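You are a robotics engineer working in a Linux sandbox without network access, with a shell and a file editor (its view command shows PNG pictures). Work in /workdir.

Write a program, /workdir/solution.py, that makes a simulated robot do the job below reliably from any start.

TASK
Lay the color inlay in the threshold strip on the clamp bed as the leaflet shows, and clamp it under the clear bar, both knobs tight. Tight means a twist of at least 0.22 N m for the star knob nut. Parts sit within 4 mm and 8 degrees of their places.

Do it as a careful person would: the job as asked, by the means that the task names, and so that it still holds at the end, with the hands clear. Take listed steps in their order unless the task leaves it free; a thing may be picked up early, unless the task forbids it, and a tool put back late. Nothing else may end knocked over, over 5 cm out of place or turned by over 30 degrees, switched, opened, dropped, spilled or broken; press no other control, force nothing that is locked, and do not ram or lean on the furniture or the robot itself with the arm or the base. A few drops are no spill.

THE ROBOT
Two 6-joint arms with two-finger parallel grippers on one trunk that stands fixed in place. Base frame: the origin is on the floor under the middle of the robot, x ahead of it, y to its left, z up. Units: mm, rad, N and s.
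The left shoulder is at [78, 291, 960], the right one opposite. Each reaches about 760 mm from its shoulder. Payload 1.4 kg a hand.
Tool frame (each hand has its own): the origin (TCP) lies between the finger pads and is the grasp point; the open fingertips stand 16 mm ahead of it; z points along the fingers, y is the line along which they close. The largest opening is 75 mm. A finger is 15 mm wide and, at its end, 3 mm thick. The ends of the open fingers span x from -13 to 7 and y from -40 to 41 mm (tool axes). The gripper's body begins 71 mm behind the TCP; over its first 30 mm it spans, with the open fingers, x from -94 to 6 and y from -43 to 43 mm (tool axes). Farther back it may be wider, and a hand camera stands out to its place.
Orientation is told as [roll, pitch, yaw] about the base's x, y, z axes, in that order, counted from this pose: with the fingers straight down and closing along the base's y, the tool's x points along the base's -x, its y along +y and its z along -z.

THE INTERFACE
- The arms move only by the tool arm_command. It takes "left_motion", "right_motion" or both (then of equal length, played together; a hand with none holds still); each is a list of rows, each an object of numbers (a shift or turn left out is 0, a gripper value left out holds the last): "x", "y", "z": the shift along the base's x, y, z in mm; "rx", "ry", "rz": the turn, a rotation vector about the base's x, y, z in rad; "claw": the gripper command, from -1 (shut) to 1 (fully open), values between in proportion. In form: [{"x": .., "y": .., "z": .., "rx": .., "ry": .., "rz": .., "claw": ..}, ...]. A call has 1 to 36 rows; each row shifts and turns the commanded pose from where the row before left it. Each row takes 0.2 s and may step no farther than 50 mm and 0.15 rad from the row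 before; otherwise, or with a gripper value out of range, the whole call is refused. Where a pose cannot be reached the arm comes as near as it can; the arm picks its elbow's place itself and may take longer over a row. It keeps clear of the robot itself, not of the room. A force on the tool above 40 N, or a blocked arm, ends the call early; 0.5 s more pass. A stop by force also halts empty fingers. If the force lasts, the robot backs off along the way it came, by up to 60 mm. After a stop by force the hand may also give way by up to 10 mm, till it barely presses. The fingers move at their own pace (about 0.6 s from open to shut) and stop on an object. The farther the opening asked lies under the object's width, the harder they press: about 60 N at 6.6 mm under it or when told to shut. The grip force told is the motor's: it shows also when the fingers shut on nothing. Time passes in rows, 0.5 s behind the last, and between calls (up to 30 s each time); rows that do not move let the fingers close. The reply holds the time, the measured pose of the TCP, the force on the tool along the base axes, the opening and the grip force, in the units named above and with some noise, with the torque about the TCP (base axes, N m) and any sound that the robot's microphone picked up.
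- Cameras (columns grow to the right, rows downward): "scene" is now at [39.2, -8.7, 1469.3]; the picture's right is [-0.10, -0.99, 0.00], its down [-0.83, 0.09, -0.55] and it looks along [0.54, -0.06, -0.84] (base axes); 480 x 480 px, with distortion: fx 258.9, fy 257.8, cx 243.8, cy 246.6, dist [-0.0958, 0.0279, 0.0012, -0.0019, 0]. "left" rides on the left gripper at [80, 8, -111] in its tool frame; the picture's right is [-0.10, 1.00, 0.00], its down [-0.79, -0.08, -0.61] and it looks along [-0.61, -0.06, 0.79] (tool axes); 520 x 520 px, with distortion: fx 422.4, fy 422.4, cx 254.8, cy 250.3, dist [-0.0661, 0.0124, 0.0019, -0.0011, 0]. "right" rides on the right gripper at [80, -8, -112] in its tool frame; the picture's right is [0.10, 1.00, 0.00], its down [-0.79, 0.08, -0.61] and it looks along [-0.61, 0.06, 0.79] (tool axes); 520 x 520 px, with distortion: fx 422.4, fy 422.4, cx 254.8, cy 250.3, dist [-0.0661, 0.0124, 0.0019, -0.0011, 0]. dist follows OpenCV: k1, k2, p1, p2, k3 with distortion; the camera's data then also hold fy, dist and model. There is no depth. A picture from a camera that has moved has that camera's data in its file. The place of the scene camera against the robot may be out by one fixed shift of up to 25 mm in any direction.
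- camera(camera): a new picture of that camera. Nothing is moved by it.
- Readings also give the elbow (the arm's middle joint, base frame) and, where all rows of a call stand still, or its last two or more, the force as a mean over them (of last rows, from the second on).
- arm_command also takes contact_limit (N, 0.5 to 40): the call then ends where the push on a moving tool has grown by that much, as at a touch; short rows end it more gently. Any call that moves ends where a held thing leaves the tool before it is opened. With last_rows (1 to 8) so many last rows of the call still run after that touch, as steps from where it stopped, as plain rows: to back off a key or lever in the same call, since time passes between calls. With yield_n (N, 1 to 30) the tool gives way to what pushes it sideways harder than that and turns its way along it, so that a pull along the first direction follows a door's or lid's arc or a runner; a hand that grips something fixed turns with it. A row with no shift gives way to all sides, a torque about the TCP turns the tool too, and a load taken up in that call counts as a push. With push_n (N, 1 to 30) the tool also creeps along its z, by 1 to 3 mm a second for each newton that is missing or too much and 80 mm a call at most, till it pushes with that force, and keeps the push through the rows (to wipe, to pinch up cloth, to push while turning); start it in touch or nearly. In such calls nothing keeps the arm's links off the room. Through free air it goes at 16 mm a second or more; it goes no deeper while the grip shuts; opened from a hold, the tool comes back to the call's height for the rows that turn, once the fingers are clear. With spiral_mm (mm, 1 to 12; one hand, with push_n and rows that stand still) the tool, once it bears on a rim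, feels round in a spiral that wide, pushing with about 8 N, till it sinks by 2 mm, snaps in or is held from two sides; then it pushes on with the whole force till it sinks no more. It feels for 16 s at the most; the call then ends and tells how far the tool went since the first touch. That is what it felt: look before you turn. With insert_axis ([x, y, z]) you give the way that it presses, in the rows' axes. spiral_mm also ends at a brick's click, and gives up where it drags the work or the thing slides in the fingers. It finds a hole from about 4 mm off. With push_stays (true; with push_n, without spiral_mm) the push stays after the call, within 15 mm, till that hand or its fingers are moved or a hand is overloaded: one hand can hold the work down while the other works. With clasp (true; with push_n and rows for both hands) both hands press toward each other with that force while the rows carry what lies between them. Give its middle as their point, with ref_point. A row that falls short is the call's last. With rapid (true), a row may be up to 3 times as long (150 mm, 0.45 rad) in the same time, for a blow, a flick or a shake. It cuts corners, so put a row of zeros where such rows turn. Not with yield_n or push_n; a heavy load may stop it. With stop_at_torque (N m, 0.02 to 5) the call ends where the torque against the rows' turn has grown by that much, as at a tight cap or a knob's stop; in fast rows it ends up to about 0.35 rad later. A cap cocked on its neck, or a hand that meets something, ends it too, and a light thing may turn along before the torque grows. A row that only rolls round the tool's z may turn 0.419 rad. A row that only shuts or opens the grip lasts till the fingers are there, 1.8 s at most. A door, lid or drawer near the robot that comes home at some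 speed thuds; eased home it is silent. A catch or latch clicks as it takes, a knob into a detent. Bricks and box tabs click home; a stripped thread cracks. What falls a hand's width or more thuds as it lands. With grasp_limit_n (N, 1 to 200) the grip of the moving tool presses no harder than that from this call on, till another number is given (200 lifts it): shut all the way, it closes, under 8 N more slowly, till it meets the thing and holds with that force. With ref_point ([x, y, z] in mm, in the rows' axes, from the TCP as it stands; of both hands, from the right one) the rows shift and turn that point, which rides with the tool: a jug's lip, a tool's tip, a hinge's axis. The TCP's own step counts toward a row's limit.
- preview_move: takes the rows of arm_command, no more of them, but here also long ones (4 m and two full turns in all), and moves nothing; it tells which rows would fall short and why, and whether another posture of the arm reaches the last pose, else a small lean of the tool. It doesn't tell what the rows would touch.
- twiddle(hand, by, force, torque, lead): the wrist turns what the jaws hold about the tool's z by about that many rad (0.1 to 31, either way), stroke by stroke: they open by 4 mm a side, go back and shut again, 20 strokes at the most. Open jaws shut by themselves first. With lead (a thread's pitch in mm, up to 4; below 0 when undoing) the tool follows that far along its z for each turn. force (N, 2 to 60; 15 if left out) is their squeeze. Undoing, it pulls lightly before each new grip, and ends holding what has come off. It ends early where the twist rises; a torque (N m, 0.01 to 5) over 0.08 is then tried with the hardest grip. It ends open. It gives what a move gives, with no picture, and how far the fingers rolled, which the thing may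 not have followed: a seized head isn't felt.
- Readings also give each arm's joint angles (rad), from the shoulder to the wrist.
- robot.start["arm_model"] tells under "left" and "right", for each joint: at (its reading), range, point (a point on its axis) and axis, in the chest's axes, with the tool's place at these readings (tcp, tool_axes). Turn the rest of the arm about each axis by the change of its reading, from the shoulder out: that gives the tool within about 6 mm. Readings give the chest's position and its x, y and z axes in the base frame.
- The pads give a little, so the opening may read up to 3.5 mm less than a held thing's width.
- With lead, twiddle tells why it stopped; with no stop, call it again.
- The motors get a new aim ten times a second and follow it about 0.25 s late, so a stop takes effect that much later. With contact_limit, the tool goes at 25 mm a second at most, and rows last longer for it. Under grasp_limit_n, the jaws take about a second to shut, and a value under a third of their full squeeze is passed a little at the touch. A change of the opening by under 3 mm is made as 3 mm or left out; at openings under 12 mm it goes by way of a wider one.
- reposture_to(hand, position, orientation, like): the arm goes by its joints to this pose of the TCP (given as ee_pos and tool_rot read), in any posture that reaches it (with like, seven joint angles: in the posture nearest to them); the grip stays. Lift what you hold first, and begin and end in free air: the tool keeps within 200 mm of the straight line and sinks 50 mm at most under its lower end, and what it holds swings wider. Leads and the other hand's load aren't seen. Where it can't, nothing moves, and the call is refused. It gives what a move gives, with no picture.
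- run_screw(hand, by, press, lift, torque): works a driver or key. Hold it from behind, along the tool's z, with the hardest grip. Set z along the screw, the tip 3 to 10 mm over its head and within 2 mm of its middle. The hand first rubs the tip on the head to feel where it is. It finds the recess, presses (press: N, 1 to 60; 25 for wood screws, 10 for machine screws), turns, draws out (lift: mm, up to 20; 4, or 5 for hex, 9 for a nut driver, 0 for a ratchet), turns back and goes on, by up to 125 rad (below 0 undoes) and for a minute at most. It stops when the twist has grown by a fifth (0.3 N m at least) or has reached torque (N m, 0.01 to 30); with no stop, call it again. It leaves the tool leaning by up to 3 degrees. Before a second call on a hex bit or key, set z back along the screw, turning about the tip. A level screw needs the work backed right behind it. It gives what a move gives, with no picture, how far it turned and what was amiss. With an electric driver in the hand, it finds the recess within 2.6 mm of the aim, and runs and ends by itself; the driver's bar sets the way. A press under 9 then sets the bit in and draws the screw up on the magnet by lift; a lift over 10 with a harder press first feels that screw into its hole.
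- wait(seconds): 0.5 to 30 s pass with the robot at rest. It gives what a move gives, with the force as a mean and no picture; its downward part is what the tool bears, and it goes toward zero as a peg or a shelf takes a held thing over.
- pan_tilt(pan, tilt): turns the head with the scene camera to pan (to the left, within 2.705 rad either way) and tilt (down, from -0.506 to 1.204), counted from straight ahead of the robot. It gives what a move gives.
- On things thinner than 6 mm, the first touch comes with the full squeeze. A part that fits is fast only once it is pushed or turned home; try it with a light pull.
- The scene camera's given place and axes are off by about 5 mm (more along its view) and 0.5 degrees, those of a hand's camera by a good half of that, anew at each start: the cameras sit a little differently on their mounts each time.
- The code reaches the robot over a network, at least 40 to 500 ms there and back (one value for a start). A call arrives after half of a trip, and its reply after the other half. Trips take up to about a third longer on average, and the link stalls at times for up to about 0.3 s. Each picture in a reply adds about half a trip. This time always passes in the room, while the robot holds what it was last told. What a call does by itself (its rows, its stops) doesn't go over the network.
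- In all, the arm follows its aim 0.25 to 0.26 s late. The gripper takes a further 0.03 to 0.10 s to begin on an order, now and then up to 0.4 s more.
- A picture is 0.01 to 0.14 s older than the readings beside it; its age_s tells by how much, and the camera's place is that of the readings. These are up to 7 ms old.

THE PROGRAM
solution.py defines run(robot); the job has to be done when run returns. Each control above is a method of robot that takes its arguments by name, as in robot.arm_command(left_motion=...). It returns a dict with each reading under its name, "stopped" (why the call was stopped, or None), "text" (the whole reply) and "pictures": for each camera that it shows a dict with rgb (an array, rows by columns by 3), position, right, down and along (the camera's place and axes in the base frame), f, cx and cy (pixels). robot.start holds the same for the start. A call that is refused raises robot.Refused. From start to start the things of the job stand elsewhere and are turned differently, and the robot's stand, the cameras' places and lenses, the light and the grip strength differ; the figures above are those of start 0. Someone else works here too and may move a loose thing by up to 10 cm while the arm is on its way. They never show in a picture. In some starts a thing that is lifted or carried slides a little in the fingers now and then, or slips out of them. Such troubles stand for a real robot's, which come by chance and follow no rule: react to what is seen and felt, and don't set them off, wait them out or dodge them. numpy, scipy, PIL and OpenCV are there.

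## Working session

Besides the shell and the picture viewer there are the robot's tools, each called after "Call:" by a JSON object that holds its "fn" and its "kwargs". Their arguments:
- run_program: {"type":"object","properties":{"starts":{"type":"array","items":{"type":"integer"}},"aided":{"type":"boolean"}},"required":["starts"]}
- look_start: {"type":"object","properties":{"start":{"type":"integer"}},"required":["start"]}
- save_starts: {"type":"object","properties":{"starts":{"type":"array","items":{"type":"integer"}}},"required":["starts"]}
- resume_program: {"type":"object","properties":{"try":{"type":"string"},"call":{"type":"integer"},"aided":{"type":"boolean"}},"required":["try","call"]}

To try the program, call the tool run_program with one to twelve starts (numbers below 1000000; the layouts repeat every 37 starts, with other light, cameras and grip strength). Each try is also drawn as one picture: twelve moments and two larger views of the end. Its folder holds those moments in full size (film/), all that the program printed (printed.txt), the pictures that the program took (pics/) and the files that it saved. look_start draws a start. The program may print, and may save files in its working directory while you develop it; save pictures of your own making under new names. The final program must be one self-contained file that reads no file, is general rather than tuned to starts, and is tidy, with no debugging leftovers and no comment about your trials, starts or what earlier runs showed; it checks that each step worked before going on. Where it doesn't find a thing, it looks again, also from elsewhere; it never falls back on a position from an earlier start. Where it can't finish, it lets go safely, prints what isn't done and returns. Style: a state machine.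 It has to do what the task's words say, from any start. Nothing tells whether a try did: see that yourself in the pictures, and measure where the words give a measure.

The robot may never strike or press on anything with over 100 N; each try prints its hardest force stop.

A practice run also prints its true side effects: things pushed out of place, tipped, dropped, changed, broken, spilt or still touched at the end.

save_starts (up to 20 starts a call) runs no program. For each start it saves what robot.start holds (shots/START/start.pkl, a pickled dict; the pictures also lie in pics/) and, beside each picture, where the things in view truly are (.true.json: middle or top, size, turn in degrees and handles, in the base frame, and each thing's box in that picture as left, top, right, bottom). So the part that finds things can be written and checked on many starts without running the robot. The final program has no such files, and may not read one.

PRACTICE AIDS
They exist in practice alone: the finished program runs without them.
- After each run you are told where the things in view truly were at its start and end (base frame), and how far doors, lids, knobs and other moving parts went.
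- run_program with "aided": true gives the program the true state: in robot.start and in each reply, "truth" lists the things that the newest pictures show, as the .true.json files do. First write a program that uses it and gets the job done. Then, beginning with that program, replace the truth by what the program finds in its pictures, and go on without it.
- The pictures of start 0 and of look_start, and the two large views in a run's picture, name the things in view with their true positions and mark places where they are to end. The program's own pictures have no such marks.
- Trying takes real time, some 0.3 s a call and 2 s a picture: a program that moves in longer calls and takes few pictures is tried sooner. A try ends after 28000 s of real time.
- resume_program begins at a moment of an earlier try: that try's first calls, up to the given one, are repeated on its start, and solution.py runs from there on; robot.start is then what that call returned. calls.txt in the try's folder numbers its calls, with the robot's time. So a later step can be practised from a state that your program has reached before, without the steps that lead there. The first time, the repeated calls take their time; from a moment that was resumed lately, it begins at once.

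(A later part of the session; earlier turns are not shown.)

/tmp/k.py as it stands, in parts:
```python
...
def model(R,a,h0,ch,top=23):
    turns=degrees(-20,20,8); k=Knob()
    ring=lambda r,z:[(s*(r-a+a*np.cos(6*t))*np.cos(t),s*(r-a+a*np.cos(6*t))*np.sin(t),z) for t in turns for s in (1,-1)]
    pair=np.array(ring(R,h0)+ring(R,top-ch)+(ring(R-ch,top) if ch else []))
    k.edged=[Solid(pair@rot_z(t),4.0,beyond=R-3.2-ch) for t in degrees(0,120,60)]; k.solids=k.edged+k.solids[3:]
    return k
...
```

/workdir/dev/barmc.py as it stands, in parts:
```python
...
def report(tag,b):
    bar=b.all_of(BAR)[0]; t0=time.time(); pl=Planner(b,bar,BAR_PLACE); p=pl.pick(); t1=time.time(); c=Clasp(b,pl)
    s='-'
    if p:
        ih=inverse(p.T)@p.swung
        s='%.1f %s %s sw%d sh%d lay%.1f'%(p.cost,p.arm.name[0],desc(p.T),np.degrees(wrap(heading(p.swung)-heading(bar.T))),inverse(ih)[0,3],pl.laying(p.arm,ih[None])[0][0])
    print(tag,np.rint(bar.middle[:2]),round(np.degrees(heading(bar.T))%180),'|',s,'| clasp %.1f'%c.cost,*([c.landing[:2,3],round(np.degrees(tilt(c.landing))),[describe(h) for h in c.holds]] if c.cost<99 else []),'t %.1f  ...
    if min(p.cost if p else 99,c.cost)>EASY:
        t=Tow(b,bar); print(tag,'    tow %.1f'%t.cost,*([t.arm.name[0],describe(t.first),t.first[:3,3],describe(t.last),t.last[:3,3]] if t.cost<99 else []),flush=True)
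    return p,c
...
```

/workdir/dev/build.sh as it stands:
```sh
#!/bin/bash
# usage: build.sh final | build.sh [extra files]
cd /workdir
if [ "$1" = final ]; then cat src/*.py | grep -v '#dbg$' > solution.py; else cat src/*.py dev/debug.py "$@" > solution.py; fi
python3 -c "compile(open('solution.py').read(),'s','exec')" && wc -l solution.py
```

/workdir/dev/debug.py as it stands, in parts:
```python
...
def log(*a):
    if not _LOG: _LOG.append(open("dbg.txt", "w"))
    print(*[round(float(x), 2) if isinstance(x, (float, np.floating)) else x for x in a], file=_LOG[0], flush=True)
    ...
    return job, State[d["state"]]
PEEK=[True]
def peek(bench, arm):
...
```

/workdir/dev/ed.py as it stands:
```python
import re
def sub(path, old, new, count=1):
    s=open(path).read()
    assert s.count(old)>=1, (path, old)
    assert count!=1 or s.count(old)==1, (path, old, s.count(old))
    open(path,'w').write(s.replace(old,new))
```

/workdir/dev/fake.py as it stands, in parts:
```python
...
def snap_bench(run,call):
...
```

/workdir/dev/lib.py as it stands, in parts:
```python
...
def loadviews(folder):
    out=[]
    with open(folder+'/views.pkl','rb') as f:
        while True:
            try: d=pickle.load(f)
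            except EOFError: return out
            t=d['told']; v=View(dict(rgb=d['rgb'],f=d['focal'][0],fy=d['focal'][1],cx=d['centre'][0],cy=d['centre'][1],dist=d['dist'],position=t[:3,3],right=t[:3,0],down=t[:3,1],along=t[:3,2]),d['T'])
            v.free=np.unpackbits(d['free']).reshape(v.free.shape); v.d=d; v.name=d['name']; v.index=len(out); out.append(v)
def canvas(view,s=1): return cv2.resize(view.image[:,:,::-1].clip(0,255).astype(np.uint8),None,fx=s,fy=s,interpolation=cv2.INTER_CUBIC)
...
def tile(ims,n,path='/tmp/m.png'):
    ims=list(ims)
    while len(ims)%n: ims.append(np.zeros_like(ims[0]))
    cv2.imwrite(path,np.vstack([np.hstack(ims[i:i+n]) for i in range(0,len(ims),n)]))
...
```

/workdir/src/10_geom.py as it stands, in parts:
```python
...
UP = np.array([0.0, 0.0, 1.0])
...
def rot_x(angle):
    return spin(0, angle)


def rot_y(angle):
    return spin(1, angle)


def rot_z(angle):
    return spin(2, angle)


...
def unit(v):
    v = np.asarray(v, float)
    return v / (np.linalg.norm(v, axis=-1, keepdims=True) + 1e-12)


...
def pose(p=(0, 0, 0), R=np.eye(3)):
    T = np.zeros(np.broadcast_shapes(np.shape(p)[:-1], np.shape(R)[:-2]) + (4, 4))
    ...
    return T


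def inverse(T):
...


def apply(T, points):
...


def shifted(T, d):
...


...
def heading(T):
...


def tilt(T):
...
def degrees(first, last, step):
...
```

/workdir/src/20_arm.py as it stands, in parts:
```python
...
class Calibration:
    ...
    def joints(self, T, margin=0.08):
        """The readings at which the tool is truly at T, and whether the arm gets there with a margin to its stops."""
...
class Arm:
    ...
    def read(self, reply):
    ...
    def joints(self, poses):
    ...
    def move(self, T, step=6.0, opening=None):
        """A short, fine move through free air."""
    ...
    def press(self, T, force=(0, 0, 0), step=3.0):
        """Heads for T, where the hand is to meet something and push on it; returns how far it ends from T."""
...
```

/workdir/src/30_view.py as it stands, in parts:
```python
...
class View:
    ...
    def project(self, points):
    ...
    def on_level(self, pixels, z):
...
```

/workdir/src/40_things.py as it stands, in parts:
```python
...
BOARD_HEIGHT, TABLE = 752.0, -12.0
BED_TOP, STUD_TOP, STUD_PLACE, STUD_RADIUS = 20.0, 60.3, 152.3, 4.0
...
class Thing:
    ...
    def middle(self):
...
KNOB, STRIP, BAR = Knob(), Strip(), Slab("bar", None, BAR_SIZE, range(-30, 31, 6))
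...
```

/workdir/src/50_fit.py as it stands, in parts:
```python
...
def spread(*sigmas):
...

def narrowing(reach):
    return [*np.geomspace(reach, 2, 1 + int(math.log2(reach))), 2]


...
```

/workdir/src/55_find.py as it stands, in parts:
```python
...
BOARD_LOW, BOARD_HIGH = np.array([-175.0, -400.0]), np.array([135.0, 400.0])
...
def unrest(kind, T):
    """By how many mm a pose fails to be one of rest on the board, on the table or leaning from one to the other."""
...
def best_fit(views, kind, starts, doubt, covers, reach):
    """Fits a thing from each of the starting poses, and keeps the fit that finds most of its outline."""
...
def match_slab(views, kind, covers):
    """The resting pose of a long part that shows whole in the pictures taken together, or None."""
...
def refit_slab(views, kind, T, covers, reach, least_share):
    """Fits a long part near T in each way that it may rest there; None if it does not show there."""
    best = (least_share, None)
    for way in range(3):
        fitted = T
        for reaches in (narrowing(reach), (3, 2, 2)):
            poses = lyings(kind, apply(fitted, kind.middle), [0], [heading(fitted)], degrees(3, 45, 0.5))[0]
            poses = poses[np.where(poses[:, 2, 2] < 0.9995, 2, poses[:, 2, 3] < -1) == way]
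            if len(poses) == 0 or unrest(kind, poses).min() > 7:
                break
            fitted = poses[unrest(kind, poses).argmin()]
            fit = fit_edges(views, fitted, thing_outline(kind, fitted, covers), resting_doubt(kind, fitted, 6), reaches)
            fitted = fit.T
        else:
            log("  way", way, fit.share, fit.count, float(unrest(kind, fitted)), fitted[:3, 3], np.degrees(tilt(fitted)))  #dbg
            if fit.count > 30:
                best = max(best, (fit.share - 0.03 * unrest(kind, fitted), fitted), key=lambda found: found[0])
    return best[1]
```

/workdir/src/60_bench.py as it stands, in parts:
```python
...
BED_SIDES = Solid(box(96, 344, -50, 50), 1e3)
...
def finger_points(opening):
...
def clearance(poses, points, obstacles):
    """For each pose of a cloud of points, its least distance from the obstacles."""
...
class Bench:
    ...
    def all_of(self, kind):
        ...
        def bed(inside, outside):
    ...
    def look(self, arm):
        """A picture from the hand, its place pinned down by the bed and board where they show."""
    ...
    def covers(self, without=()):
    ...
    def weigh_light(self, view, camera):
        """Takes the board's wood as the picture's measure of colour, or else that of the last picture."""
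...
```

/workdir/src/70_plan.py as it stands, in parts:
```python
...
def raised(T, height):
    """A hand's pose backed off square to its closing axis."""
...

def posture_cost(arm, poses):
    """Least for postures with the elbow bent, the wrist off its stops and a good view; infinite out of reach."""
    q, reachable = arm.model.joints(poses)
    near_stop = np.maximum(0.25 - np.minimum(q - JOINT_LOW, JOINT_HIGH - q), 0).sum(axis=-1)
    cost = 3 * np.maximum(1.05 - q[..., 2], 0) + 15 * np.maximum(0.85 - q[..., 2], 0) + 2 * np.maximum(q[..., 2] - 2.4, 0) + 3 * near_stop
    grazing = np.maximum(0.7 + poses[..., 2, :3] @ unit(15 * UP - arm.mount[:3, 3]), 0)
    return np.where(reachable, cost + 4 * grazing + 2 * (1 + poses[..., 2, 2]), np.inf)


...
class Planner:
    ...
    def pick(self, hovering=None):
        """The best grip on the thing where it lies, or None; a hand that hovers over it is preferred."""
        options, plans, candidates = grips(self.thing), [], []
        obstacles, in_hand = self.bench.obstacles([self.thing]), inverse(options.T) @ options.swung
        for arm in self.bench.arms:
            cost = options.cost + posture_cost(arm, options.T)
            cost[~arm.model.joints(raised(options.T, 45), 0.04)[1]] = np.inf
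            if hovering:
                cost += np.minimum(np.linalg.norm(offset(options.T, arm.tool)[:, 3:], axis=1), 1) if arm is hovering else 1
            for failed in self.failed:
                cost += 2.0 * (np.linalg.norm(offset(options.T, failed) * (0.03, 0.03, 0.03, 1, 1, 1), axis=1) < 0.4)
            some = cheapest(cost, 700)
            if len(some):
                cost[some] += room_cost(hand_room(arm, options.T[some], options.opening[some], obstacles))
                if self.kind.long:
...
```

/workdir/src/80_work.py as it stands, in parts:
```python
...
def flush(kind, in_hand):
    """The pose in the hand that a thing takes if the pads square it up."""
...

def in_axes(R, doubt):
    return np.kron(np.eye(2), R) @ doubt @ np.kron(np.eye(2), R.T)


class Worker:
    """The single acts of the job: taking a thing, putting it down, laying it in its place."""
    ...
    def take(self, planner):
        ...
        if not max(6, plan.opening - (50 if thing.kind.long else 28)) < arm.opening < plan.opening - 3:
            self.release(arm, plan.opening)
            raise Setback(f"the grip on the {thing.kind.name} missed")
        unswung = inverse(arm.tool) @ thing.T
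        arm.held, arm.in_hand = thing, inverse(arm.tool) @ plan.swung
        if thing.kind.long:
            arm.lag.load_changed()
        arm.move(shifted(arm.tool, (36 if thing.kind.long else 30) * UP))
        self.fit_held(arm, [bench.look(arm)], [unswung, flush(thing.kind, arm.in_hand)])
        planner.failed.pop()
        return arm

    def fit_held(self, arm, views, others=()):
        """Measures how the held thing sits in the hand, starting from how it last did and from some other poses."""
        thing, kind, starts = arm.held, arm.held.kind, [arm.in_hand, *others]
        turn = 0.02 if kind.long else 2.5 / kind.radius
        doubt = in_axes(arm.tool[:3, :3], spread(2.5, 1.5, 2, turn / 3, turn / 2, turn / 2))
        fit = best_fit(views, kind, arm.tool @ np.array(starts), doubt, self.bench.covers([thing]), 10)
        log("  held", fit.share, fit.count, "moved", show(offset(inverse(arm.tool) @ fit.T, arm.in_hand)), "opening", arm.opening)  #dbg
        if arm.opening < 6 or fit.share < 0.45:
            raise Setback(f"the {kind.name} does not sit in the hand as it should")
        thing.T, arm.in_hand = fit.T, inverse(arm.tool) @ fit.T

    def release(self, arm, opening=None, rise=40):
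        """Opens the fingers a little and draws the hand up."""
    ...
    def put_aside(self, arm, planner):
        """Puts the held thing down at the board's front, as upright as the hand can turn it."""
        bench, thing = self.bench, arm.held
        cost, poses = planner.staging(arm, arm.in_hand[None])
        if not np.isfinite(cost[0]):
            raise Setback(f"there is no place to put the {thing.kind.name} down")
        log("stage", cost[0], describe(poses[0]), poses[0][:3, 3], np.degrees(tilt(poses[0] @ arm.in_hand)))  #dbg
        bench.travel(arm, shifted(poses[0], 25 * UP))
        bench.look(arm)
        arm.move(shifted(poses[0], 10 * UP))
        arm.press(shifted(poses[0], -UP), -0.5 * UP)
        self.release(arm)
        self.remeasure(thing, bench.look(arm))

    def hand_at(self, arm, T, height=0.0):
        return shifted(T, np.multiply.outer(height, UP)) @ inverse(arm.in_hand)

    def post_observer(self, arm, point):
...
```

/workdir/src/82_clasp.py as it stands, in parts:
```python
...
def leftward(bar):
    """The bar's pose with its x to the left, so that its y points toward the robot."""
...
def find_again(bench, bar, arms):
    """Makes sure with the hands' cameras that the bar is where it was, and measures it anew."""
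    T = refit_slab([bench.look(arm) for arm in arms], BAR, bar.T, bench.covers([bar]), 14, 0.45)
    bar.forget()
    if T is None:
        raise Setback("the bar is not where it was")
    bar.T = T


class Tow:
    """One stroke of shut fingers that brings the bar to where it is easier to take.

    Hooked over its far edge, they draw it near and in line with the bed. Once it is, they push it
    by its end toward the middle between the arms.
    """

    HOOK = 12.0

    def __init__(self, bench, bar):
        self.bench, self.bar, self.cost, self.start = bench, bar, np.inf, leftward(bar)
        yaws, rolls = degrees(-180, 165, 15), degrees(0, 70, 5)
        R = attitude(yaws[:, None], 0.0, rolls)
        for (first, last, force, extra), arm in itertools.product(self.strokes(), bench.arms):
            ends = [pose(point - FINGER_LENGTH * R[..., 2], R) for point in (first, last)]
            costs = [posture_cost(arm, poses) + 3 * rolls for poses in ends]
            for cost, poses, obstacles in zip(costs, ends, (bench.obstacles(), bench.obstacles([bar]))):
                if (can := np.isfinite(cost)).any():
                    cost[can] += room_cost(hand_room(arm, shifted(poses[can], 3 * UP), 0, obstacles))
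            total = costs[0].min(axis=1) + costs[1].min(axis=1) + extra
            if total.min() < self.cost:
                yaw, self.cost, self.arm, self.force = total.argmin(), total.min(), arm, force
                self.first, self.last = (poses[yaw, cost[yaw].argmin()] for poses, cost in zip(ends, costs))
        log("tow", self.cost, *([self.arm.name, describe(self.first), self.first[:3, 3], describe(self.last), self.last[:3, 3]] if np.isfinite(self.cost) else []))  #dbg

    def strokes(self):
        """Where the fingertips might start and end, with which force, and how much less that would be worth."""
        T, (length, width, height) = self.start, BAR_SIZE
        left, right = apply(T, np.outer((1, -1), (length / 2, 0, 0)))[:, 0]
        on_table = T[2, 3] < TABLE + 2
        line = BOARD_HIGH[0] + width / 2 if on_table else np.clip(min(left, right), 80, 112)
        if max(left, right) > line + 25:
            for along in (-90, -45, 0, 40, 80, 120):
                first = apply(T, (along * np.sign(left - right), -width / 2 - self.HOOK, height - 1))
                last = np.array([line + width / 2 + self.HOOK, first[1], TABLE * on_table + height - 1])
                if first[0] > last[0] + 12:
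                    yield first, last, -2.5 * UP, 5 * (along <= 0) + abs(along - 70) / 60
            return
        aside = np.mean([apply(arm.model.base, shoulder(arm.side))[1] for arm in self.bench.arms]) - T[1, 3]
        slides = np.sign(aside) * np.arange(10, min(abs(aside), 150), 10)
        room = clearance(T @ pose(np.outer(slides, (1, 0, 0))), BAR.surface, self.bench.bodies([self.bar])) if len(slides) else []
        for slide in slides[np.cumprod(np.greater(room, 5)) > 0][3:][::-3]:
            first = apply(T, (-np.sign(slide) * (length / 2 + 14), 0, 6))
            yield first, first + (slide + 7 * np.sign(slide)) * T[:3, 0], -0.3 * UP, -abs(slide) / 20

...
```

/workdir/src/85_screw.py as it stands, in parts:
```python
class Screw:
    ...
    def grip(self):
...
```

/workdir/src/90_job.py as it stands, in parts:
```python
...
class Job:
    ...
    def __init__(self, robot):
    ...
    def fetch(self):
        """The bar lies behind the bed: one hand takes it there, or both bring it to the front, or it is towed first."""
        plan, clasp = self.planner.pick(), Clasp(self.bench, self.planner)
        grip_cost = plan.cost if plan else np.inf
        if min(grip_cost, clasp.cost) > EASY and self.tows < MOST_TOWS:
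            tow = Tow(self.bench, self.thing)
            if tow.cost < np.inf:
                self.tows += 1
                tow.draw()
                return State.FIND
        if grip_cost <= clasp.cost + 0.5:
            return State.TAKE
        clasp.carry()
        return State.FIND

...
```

```bash
cd /workdir && cat > /tmp/e.py <<'E'
exec(open('dev/ed.py').read())
sub('src/55_find.py','''                best = max(best, (fit.share - 0.03 * unrest(kind, fitted), fitted), key=lambda found: found[0])
    return best[1]
''','''                best = max(best, (fit.share - 0.03 * unrest(kind, fitted), fitted), key=lambda found: found[0])
    if best[0] < 0.8 and clearance(T, kind.surface, [(BED_SIDES, np.eye(4))]) < 30:
        fit = best_fit(views, kind, [T, *propped(kind, T, views[-1])], spread(6, 6, 3, 0.03, 0.03, 0.03), covers, reach)
        log("  propped", fit.share, fit.count, fit.T[:3, 3], np.degrees(tilt(fit.T)))  #dbg
        if fit.count > 30:
            best = max(best, (fit.share - 0.15, fit.T), key=lambda found: found[0])
    return best[1]


def propped(kind, T, view):
    """Poses of a long part that show much like T, with its ends on the board, on the bed or on the inlay."""
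    pixels = view.project(apply(T, kind.middle + np.outer((1, -1), (kind.size[0] / 2, 0, 0))))
    for levels in list(itertools.product((0, BED_TOP, 2 * BED_TOP), repeat=2))[1:]:
        a, b = view.on_level(pixels, np.add(levels, kind.middle[2]))
        x, y, z = unit(a - b)
        yield pose((a + b) / 2, rot_z(math.atan2(y, x)) @ rot_y(-math.asin(z))) @ pose(-kind.middle)
''')
sub('src/82_clasp.py','''    def __init__(self, bench, bar):
        self.bench, self.bar, self.cost, self.start = bench, bar, np.inf, leftward(bar)
''','''    def __init__(self, bench, bar, needed):
        self.bench, self.bar, self.cost, self.start = bench, bar, np.inf, leftward(bar)
        self.hooks = (-120, -90) * needed + (-45, 0, 40, 80, 120)
''')
sub('src/82_clasp.py','for along in (-90, -45, 0, 40, 80, 120):','for along in self.hooks:')
sub('src/82_clasp.py','''    Hooked over its far edge, they draw it near and in line with the bed. Once it is, they push it
    by its end toward the middle between the arms.
''','''    Hooked over its far edge, they draw it near and in line with the bed. Once it is, they push it
    by its end toward the middle between the arms. At its near end they merely swivel it, which is
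    done only if it is needed to get any grip at all.
''')
sub('src/90_job.py','tow = Tow(self.bench, self.thing)','tow = Tow(self.bench, self.thing, min(grip_cost, clasp.cost) > 16)')
sub('src/70_plan.py','''def posture_cost(arm, poses):
    """Least for postures with the elbow bent, the wrist off its stops and a good view; infinite out of reach."""
    q, reachable = arm.model.joints(poses)''','''def posture_cost(arm, poses, margin=0.08):
    """Least for postures with the elbow bent, the wrist off its stops and a good view; infinite out of reach."""
    q, reachable = arm.model.joints(poses, margin)''')
sub('src/70_plan.py','''            cost = options.cost + posture_cost(arm, options.T)
            cost[~arm.model.joints(raised(options.T, 45), 0.04)[1]] = np.inf''','''            margin = 0.03 if arm is hovering else 0.08
            cost = options.cost + posture_cost(arm, options.T, margin)
            cost[~arm.model.joints(raised(options.T, 45), margin / 2)[1]] = np.inf''')
sub('src/80_work.py','''        arm.press(shifted(poses[0], -UP), -0.5 * UP)
        self.release(arm)
''','''        arm.press(shifted(poses[0], -UP), -0.5 * UP)
        flat = shifted(poses[0], (6 - apply(poses[0], finger_points(arm.opening))[:, 2].min()) * UP)
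        if thing.kind.long and flat[2, 3] < poses[0][2, 3] - 10 and arm.model.joints(flat, 0.02)[1]:
            arm.press(flat, step=5)
            arm.in_hand = inverse(flat) @ pose(thing.T[:3, 3] * (1, 1, 0), rot_z(heading(thing.T)))
        self.release(arm)
''')
sub('src/80_work.py','''        """Puts the held thing down at the board's front, as upright as the hand can turn it."""
''','''        """Puts the held thing down at the board's front, as upright as the hand can turn it.

        A long thing that touches down with one end is pressed on, so that it swivels level in the grip.
        """
''')
sub('src/80_work.py','''        bench.look(arm)
        arm.move(shifted(poses[0], 10 * UP))''','''        bench.look(arm)
        arm.move(shifted(poses[0], 10 * UP))''')
sub('src/80_work.py','''[unswung, flush(thing.kind, arm.in_hand)])
        planner''','''[unswung, flush(thing.kind, arm.in_hand)], 0.25 if thing.kind is BAR else 0.45)
        planner''')
sub('src/80_work.py','def fit_held(self, arm, views, others=()):','def fit_held(self, arm, views, others=(), least_share=0.45):')
sub('src/80_work.py','if arm.opening < 6 or fit.share < 0.45:','if arm.opening < 6 or fit.share < least_share:')
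sub('dev/barmc.py','Tow(b,bar)','Tow(b,bar,min(p.cost if p else 99,c.cost)>16)')
sub('dev/debug.py','PEEK=[True]','PEEK=[False]')
E
python3 /tmp/e.py; sed -n '/def on_level/,/^$/p' src/30_view.py
cat > /tmp/a.py <<'E'
exec(open('/workdir/dev/fake.py').read())
V=loadviews('runs/031_start0'); b=snap_bench('031_start0',95)
for i in (27,29,31):
    v=V[i]; b.weigh_light(v,v.name); t0=time.time()
    T=match_slab([v],BAR,b.covers(b.all_of(BAR))); print(apply(T,np.outer((1,-1),(168,0,0))),time.time()-t0)
E
python3 /tmp/a.py; cat dev/fake.py
```

```text
    def on_level(self, pixels, z):
        d = self.rays(pixels) @ self.T[:3, :3].T
        return self.T[:3, 3] + d * ((z - self.T[2, 3]) / np.minimum(d[:, 2], -1e-3))[:, None]

[[  55.9  118.8   12.6]
 [ 145.  -204.4   -9.3]] 0.5466034412384033
[[  44.4  127.3   25.7]
 [  99.6 -203.2    1.7]] 0.4776573181152344
[[  40.9  124.4   28.7]
 [  93.5 -206.9    9.7]] 0.4988837242126465
exec(open('/workdir/dev/lib.py').read())
QUIET[0]=True
_v=loadviews('/workdir/runs/009_start0'); MOUNTS={x.name:x.d['mount'] for x in _v[1:]}
KN={'star':KNOB,'grooved':STRIP,'clear':BAR,**{p.colour:p for p in PIECES}}
def fake_bench(s):
    class R: start=pickle.load(open(f'/workdir/shots/{s}/start.pkl','rb'))
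    b=Bench(R)
    for a in b.arms: a.mount=MOUNTS[a.name]; a.model=Calibration(a.side,inverse(pose([*BEDS[s],752])))
    for t in truth(s):
        n=t['name'].split()[0]
        if n not in KN: continue
        k=KN[n]; th=[x for x in b.all_of(k) if x.T is None][0]
        yaw=np.radians(t['yaw']+(180 if n in('brown','green','black') else 0))
        if t['tilt']<60: T,_=lyings(k,t['p']*[1,1,0],[0],[yaw],degrees(3,46,1))
        else: T,_=lyings(k,t['p']*[1,1,0],range(1,len(k.rests)),yaw+degrees(-30,30,3),[])
        sc=np.array([abs(np.degrees(tilt(x))-t['tilt'])+abs(apply(x,k.middle)[2]-t['p'][2]) for x in T])
        th.T=T[sc.argmin()]
    return b
def desc(T):
    y=T[:3,1]; yaw=np.arctan2(-y[0],y[1]); roll=np.arcsin(y[2]); z=(rot_z(yaw)@rot_x(roll)).T@T[:3,2]
    return 'y%d l%d r%d'%tuple(np.rint(np.degrees([yaw,np.arctan2(-z[0],-z[2]),roll])))
def snap_bench(run,call):
    s=int(run.split('start')[1]); b=fake_bench(s%37)
    with open(f'/workdir/runs/{run}/snaps.pkl','rb') as f:
        while True:
            n,d=pickle.load(f)
            if n==call: break
    b.bed_redness,b.light=d["red"],d.get("light") or {k:(w,w@TINT-0.02,240.) for k,w in d["wood"].items()}
    for t,x in zip(b.things,d["things"]): t.__dict__.update(x)
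    for a,x in zip(b.arms,d["arms"]):
        a.model.__dict__.update(x["model"]); a.lag.__dict__.update(x["lag"]); a.__dict__.update(x["own"]); a.held=None if x["held"] is None else b.things[x["held"]]
    return b
```

```bash
cd /workdir && cat > /tmp/e.py <<'E'
exec(open('dev/ed.py').read())
sub('src/55_find.py','''        fit = best_fit(views, kind, [T, *propped(kind, T, views[-1])], spread(6, 6, 3, 0.03, 0.03, 0.03), covers, reach)
''','''        doubt = in_axes(T[:3, :3], spread(10, 6, 0.5, 0.03, 0.003, 0.03))
        fit = best_fit(views, kind, [T, *propped(kind, T, views[-1])], doubt, covers, reach)
''')
sub('src/80_work.py','''def in_axes(R, doubt):
    return np.kron(np.eye(2), R) @ doubt @ np.kron(np.eye(2), R.T)


''','')
sub('src/50_fit.py','''def narrowing(reach):''','''def in_axes(R, doubt):
    return np.kron(np.eye(2), R) @ doubt @ np.kron(np.eye(2), R.T)


def narrowing(reach):''')
E
python3 /tmp/e.py; sed -i 's/^V=loadviews/QUIET[0]=False; V=loadviews/' /tmp/a.py; python3 /tmp/a.py; dev/build.sh
```

```text
slab bar 1.59 1.75 [105. -45.]
  way 0 0.5 108 0.07 [102.8 -36.7  -0. ] 0.02
  way 2 0.23 58 5.69 [103.6 -32.5  10.6] 32.55
  propped 0.94 201 [101.3 -35.2  -0.3] 8.57
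[[  68.2  129.5    0.1]
 [ 134.4 -199.9   -0.6]] 0.5327432155609131
slab bar 1.81 1.66 [ 84. -18.]
  way 0 0.43 83 0.04 [ 83.6 -22.4  -0. ] 0.01
  propped 0.68 132 [ 71.5 -23.5   9.9] 3.57
[[  63.7  144.    -0.5]
 [  79.2 -191.    20.3]] 0.4764139652252197
slab bar 1.83 1.66 [ 87. -42.]
  way 0 0.45 88 0.02 [ 85.5 -40.9  -0. ] 0.01
  propped 0.66 133 [ 71.4 -25.6  10. ] 3.55
[[  64.6  141.9   -0.4]
 [  78.2 -193.1   20.4]] 0.4833707809448242
2524 solution.py
```

```bash
cd /workdir && ls runs/031_start0/pics | head -80 | tr '\n' ' '; cat > /tmp/a.py <<'E'
exec(open('/workdir/dev/lib.py').read())
V=loadviews('runs/031_start0'); ims=[]
for i in (28,33,32,35):
    v=V[i]; im=canvas(v,2)
    ims.append(im[:600][::-1,::-1].copy())
tile(ims,2); im=cv2.imread('/tmp/m.png'); cv2.imwrite('/tmp/m.png',cv2.resize(im,None,fx=.7,fy=.7,interpolation=cv2.INTER_AREA))
E
python3 /tmp/a.py
```

```text
000_left.json 000_left.png 000_right.json 000_right.png 000_scene.json 000_scene.png 004_scene.json 004_scene.png 007_left.json 007_left.png 010_left.json 010_left.png 013_left.json 013_left.png 015_left.json 015_left.png 018_left.json 018_left.png 020_left.json 020_left.png 023_left.json 023_left.png 027_right.json 027_right.png 030_right.json 030_right.png 033_right.json 033_right.png 035_right.json 035_right.png 038_right.json 038_right.png 040_right.json 040_right.png 043_right.json 043_right.png 046_right.json 046_right.png 070_right.json 070_right.png 073_right.json 073_right.png 084_right.json 084_right.png 088_right.json 088_right.png 089_left.json 089_left.png 091_right.json 091_right.png 092_left.json 092_left.png 101_right.json 101_right.png 102_left.json 102_left.png 108_right.json 108_right.png 112_right.json 112_right.png 123_right.json 123_right.png 126_right.json 126_right.png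 135_right.json 135_right.png 138_right.json 138_right.png 148_right.json 148_right.png 150_right.json 150_right.png 159_right.json 159_right.png 162_right.json 162_right.png 171_right.json 171_right.png 175_left.json 175_left.png 
```

View /tmp/m.png

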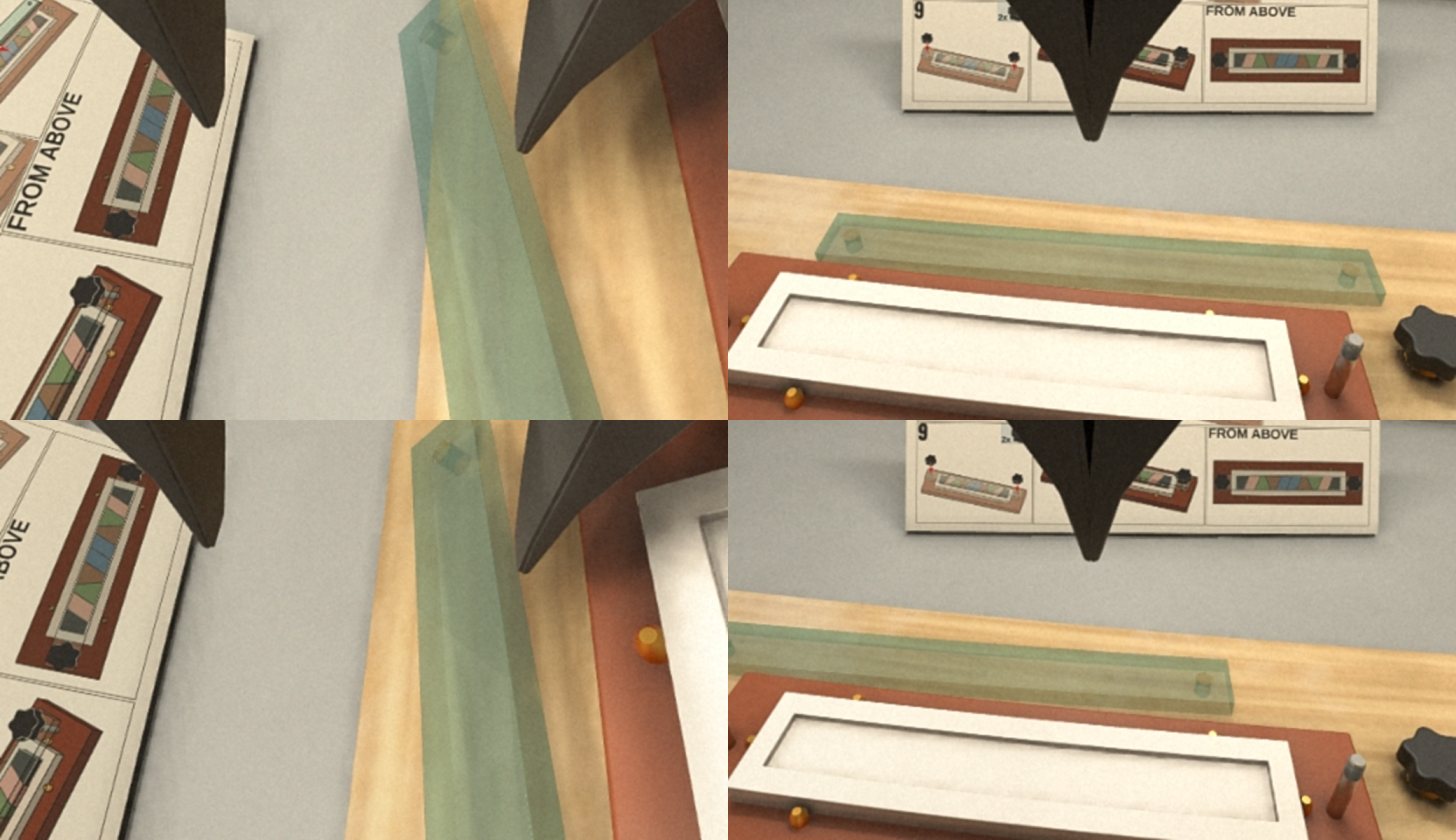

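```bash
cd /workdir && cat > /tmp/e.py <<'E'
exec(open('dev/ed.py').read())
sub('src/55_find.py','spread(10, 6, 0.5, 0.03, 0.003, 0.03)','spread(10, 6, 2, 0.15, 0.01, 0.03)')
sub('src/82_clasp.py','''                last = np.array([line + width / 2 + self.HOOK, first[1], TABLE * on_table + height - 1])
''','''                last = np.array([line + width / 2 + self.HOOK, first[1], TABLE * on_table + height - 1])
                if first[0] > BOARD_HIGH[0] + width / 2 and not on_table:
                    last[0] = max(last[0], first[0] - max(min(left, right) - 80, 20))
''')
sub('src/82_clasp.py','''        """Where the fingertips might start and end, with which force, and how much less that would be worth."""
''','''        """Where the fingertips might start and end, with which force, and how much less that would be worth.

        Strokes that tip the bar over the board's edge are kept short, lest its raised end ride up on the bed.
        """
''')
E
python3 /tmp/e.py; cat > /tmp/a.py <<'E'
exec(open('/workdir/dev/fake.py').read())
QUIET[0]=False;V=loadviews('runs/031_start0'); b=snap_bench('031_start0',95)
for i in (27,29,31):
    v=V[i]; b.weigh_light(v,v.name); t0=time.time()
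    T=match_slab([v],BAR,b.covers(b.all_of(BAR))); print(apply(T,np.outer((1,-1),(168,0,0))).ravel(),time.time()-t0)
    v=V[i+1]; b.weigh_light(v,v.name); T=refit_slab([v],BAR,T,b.covers(b.all_of(BAR)),14,.45)
E
python3 /tmp/a.py; dev/build.sh
```

```text
slab bar 1.59 1.75 [105. -45.]
  way 0 0.5 108 0.07 [102.8 -36.7  -0. ] 0.02
  way 2 0.23 58 5.69 [103.6 -32.5  10.6] 32.55
  propped 0.96 200 [102.4 -36.2  -1.1] 10.13
[  68.9  128.4    0.1  135.9 -200.8   -2.3] 0.5513162612915039
  way 0 0.89 98 0.17 [ 94.9 -36.6  -0. ] 0.05
  way 2 0.16 19 5.44 [100.  -39.3  11.5] 29.84
slab bar 1.81 1.66 [ 84. -18.]
  way 0 0.43 83 0.04 [ 83.6 -22.4  -0. ] 0.01
  propped 0.89 214 [ 48.1 -16.7  39.2] 23.98
[  29.1  150.2   40.8   67.  -183.6   37.6] 0.5015628337860107
  way 0 0.34 10 0.0 [ 48.3 -16.8  -0. ] 0.0
  propped 0.15 7 [ 48.5 -20.9  39.3] 19.98
slab bar 1.83 1.66 [ 87. -42.]
  way 0 0.45 88 0.02 [ 85.5 -40.9  -0. ] 0.01
  propped 0.88 217 [ 67.8 -45.4  19. ] 20.06
[  28.5  116.    43.9  107.1 -206.8   -6. ] 0.47699689865112305
  way 0 0.65 70 0.43 [ 80.6 -43.8  -0.2] 0.08
  propped 0.78 87 [ 72.8 -48.4  17.2] 17.77
2529 solution.py
```

```bash
cd /workdir && cat > /tmp/e.py <<'E'
exec(open('dev/ed.py').read())
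sub('src/55_find.py','spread(10, 6, 2, 0.15, 0.01, 0.03)','spread(10, 6, 0.7, 0.1, 0.004, 0.03)')
sub('src/55_find.py','''    """Poses of a long part that show much like T, with its ends on the board, on the bed or on the inlay."""''',
'''    """Poses of a long part that show much like T, with an end or a side up on the bed or on the inlay."""''')
sub('src/55_find.py','''    for levels in list(itertools.product((0, BED_TOP, 2 * BED_TOP), repeat=2))[1:]:
''','''    ways = [(levels, 0) for levels in itertools.product((0, BED_TOP, 2 * BED_TOP), repeat=2) if any(levels)]
    for levels, roll in ways + [((BED_TOP / 2.3,) * 2, roll) for roll in (0.65, -0.65)]:
''')
sub('src/55_find.py','''rot_y(-math.asin(z))) @ pose''','''rot_y(-math.asin(z)) @ rot_x(roll)) @ pose''')
E
python3 /tmp/e.py; python3 /tmp/a.py; dev/build.sh
```

```text
slab bar 1.59 1.75 [105. -45.]
  way 0 0.5 108 0.07 [102.8 -36.7  -0. ] 0.02
  way 2 0.23 58 5.69 [103.6 -32.5  10.6] 32.55
  propped 0.95 197 [101.2 -35.   -0.2] 10.37
[  68.4  129.8    0.3  133.9 -199.8   -0.6] 0.5898451805114746
  way 0 0.87 95 0.18 [ 95.  -37.2  -0. ] 0.05
  way 2 0.15 19 4.99 [ 98.3 -39.9  11.7] 27.86
slab bar 1.81 1.66 [ 84. -18.]
  way 0 0.43 83 0.04 [ 83.6 -22.4  -0. ] 0.01
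  propped 0.96 243 [ 73.6 -30.8  10.8] 17.21
[  56.3  136.3   10.4   91.  -197.9   11.1] 0.5286898612976074
  way 0 0.44 24 0.0 [ 80.1 -36.7   0. ] 0.0
  propped 1.0 54 [ 73.5 -33.   10.8] 20.22
slab bar 1.83 1.66 [ 87. -42.]
  way 0 0.45 88 0.02 [ 85.5 -40.9  -0. ] 0.01
  propped 0.92 234 [ 73.9 -31.5  10.7] 17.6
[  57.   135.7   10.4   90.8 -198.6   11. ] 0.5812537670135498
  way 0 0.69 70 0.21 [ 80.2 -38.1  -0.1] 0.03
  propped 1.0 100 [ 72.7 -30.9  10.9] 18.85
2530 solution.py
```

Call:
{"fn": "run_program", "kwargs": {"starts": [1,11]}}

```text
start 1: the program ran to its end; ended at 1030 s after 500 calls; force stops 1, the hardest at 41 N; side effects: none; picture: runs/033_start1/film.png
truly, at the start (base frame, mm): grooved threshold strip middle [402.0, -20.0, 758.0], turned -90.0 degrees; blue inlay piece middle [387.0, 210.0, 758.0], turned -80.0 degrees; blue inlay piece middle [432.0, -434.0, 746.0], turned -71.0 degrees; brown inlay piece middle [360.0, -247.0, 758.0], turned -89.0 degrees; brown inlay piece middle [599.0, -347.0, 758.0], turned 49.0 degrees; green inlay piece middle [342.0, -468.0, 746.0], turned 159.0 degrees; green inlay piece middle [375.0, 334.0, 758.0], turned 130.0 degrees; pink inlay piece middle [536.0, 308.0, 758.0], turned 97.0 degrees; pink inlay piece middle [533.0, 389.0, 754.0], turned 162.0 degrees; black inlay piece middle [468.0, 282.0, 758.0], turned -149.0 degrees; black inlay piece middle [524.0, -378.0, 758.0], turned 14.0 degrees; clear pressure bar middle [647.0, -54.0, 758.0], turned 96.0 degrees; star knob nut middle [575.0, 247.0, 763.0], turned -70.0 degrees; star knob nut middle [361.0, -410.0, 763.0], turned -15.0 degrees; inlay clamp bed middle [517.0, -20.0, 782.0], turned -90.0 degrees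; inlay parts board middle [497.0, -20.0, 746.0], turned -90.0 degrees
truly, at the end (base frame, mm): grooved threshold strip middle [516.0, -19.0, 778.0], turned -90.0 degrees; blue inlay piece middle [516.0, -4.0, 787.0], turned -89.0 degrees; blue inlay piece middle [516.0, -28.0, 787.0], turned 91.0 degrees; brown inlay piece middle [517.0, 19.0, 787.0], turned 90.0 degrees; brown inlay piece middle [528.0, -55.0, 796.0], turned -83.0 degrees; green inlay piece middle [516.0, -80.0, 787.0], turned -90.0 degrees; green inlay piece middle [516.0, 43.0, 787.0], turned 90.0 degrees; pink inlay piece middle [516.0, 66.0, 787.0], turned 90.0 degrees; pink inlay piece middle [516.0, -104.0, 787.0], turned -90.0 degrees; black inlay piece middle [517.0, 86.0, 787.0], turned 90.0 degrees; black inlay piece middle [516.0, -124.0, 787.0], turned -90.0 degrees; clear pressure bar middle [647.0, -54.0, 758.0], turned 96.0 degrees; star knob nut middle [575.0, 247.0, 763.0], turned -70.0 degrees; star knob nut middle [361.0, -410.0, 763.0], turned -15.0 degrees
Not done: laying a brown piece, laying a blue piece, laying a bar, laying a knob, laying a knob, tightening the knobs (no grip on the brown piece is in reach).

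start 11: the program ran to its end; ended at 1954 s after 916 calls; force stops 0; side effects: none; picture: runs/033_start11/film.png
truly, at the start (base frame, mm): grooved threshold strip middle [395.0, 93.0, 758.0], turned 76.0 degrees; blue inlay piece middle [398.0, 320.0, 758.0], turned -31.0 degrees; blue inlay piece middle [603.0, -121.0, 758.0], turned 154.0 degrees; brown inlay piece middle [452.0, -124.0, 758.0], turned 92.0 degrees; brown inlay piece middle [448.0, -294.0, 758.0], turned 149.0 degrees; green inlay piece middle [375.0, -122.0, 758.0], turned -111.0 degrees; green inlay piece middle [354.0, 384.0, 758.0], turned -24.0 degrees; pink inlay piece middle [608.0, 408.0, 758.0], turned -98.0 degrees; pink inlay piece middle [355.0, 442.0, 758.0], turned -90.0 degrees; black inlay piece middle [433.0, 434.0, 758.0], turned 170.0 degrees; black inlay piece middle [382.0, -180.0, 758.0], turned 35.0 degrees; clear pressure bar middle [613.0, 189.0, 758.0], turned 85.0 degrees; star knob nut middle [522.0, 387.0, 763.0], turned -45.0 degrees; star knob nut middle [627.0, -204.0, 763.0], turned 13.0 degrees; inlay parts board middle [497.0, 80.0, 746.0], turned -90.0 degrees; inlay clamp bed middle [517.0, 80.0, 782.0], turned -90.0 degrees
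truly, at the end (base frame, mm): grooved threshold strip middle [516.0, 79.0, 778.0], turned 90.0 degrees; blue inlay piece middle [516.0, 91.0, 787.0], turned 89.0 degrees; blue inlay piece middle [516.0, 67.0, 787.0], turned 90.0 degrees; brown inlay piece middle [516.0, 116.0, 787.0], turned 90.0 degrees; brown inlay piece middle [516.0, 42.0, 787.0], turned -90.0 degrees; green inlay piece middle [517.0, 19.0, 787.0], turned -90.0 degrees; green inlay piece middle [516.0, 140.0, 787.0], turned 90.0 degrees; pink inlay piece middle [517.0, 164.0, 787.0], turned 90.0 degrees; pink inlay piece middle [517.0, -5.0, 787.0], turned 90.0 degrees; black inlay piece middle [517.0, 184.0, 787.0], turned 90.0 degrees; black inlay piece middle [516.0, -26.0, 787.0], turned -90.0 degrees; clear pressure bar middle [613.0, 189.0, 758.0], turned 85.0 degrees; star knob nut middle [522.0, 387.0, 763.0], turned -45.0 degrees; star knob nut middle [627.0, -204.0, 763.0], turned 13.0 degrees; folded crew t-shirt middle [521.0, -709.0, 769.0], turned -89.0 degrees; folded crew t-shirt middle [538.0, -704.0, 749.0], turned -91.0 degrees
Not done: laying a blue piece, laying a bar, laying a knob, laying a knob, tightening the knobs (a blue piece cannot be found).
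```

```bash
cd /workdir; grep -n 'SETBACK\|STOPPED\|SOUND\|TEXT' runs/033_start1/dbg.txt | cut -c1-200 | head -40; echo; grep -n 'SETBACK\|STOPPED\|SOUND\|TEXT' runs/033_start11/dbg.txt | cut -c1-200 | head -30; grep -n 'STATE CHOOSE' runs/033_start1/dbg.txt | head -24
```

```text
374:SETBACK the brown piece does not sit in the hand as it should
519:SETBACK the grip on the brown piece missed
548:   TEXT ['stops so far: 1, the hardest at 41 N', 'stopped in row 4 (right hand): the force on the tool passed its limit at 41 N (the readings are from after the stop); the commanded pose is now th
549:   STOPPED stopped in row 4 (right hand): the force on the tool passed its limit at 41 N (the readings are from after the stop); the commanded pose is now the measured one
550:SETBACK a move was stopped in row 4 (right hand): the force on the tool passed its limit at 41 N (the readings are from after the stop); the commanded pose is now the measured one
552:   TEXT ['stops so far: 1, the hardest at 41 N']
553:   TEXT ['stops so far: 1, the hardest at 41 N']
554:   TEXT ['stops so far: 1, the hardest at 41 N', 'stopped in row 30 (right hand): the held thing left the tool; the commanded pose is now the measured one']
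555:   STOPPED stopped in row 30 (right hand): the held thing left the tool; the commanded pose is now the measured one
556:SETBACK a move was stopped in row 30 (right hand): the held thing left the tool; the commanded pose is now the measured one
558:   TEXT ['stops so far: 1, the hardest at 41 N']
559:   TEXT ['stops so far: 1, the hardest at 41 N']
560:   TEXT ['stops so far: 1, the hardest at 41 N']
562:   TEXT ['stops so far: 1, the hardest at 41 N']
564:   TEXT ['stops so far: 1, the hardest at 41 N']
565:   TEXT ['stops so far: 1, the hardest at 41 N']
566:   TEXT ['stops so far: 1, the hardest at 41 N']
567:   TEXT ['stops so far: 1, the hardest at 41 N']
569:   TEXT ['stops so far: 1, the hardest at 41 N']
573:SETBACK no grip on the brown piece is in reach
575:   TEXT ['stops so far: 1, the hardest at 41 N']
576:   TEXT ['stops so far: 1, the hardest at 41 N']
577:   TEXT ['stops so far: 1, the hardest at 41 N']
578:   TEXT ['stops so far: 1, the hardest at 41 N']
579:   TEXT ['stops so far: 1, the hardest at 41 N']
580:   TEXT ['stops so far: 1, the hardest at 41 N']
582:   TEXT ['stops so far: 1, the hardest at 41 N']
586:SETBACK no grip on the brown piece is in reach
588:   TEXT ['stops so far: 1, the hardest at 41 N']
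589:   TEXT ['stops so far: 1, the hardest at 41 N']
590:   TEXT ['stops so far: 1, the hardest at 41 N']
591:   TEXT ['stops so far: 1, the hardest at 41 N']
592:   TEXT ['stops so far: 1, the hardest at 41 N']
593:   TEXT ['stops so far: 1, the hardest at 41 N']
595:   TEXT ['stops so far: 1, the hardest at 41 N']
599:SETBACK no grip on the brown piece is in reach
601:   TEXT ['stops so far: 1, the hardest at 41 N']
602:   TEXT ['stops so far: 1, the hardest at 41 N']
603:   TEXT ['stops so far: 1, the hardest at 41 N']
604:   TEXT ['stops so far: 1, the hardest at 41 N']

110:SETBACK the black piece is not where it was
465:SETBACK the blue piece does not lie in its place
482:SETBACK the blue piece does not sit in the hand as it should
561:SETBACK the grip on the blue piece missed
577:SETBACK the blue piece does not sit in the hand as it should
657:SETBACK a blue piece cannot be found
659:SETBACK the right arm does not reach there
661:SETBACK the right arm does not reach there
663:SETBACK the right arm does not reach there
743:SETBACK a blue piece cannot be found
34:STATE CHOOSE None call 32 t=80
71:STATE CHOOSE ('strip', 0) call 62 t=133
103:STATE CHOOSE ('black piece', 0) call 89 t=187
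137:STATE CHOOSE ('black piece', 1) call 118 t=244
172:STATE CHOOSE ('pink piece', 0) call 147 t=297
230:STATE CHOOSE ('pink piece', 1) call 200 t=410
262:STATE CHOOSE ('green piece', 0) call 226 t=459
294:STATE CHOOSE ('green piece', 1) call 253 t=513
327:STATE CHOOSE ('brown piece', 0) call 281 t=585
384:STATE CHOOSE ('brown piece', 1) call 333 t=698
416:STATE CHOOSE ('brown piece', 1) call 358 t=739
450:STATE CHOOSE ('blue piece', 0) call 386 t=792
483:STATE CHOOSE ('blue piece', 1) call 414 t=851
507:STATE CHOOSE None call 420 t=877
521:STATE CHOOSE ('brown piece', 1) call 436 t=910
570:STATE CHOOSE ('brown piece', 1) call 469 t=984
583:STATE CHOOSE ('brown piece', 1) call 476 t=994
596:STATE CHOOSE ('brown piece', 1) call 483 t=1003
609:STATE CHOOSE ('brown piece', 1) call 490 t=1012
622:STATE CHOOSE ('brown piece', 1) call 497 t=1022
```

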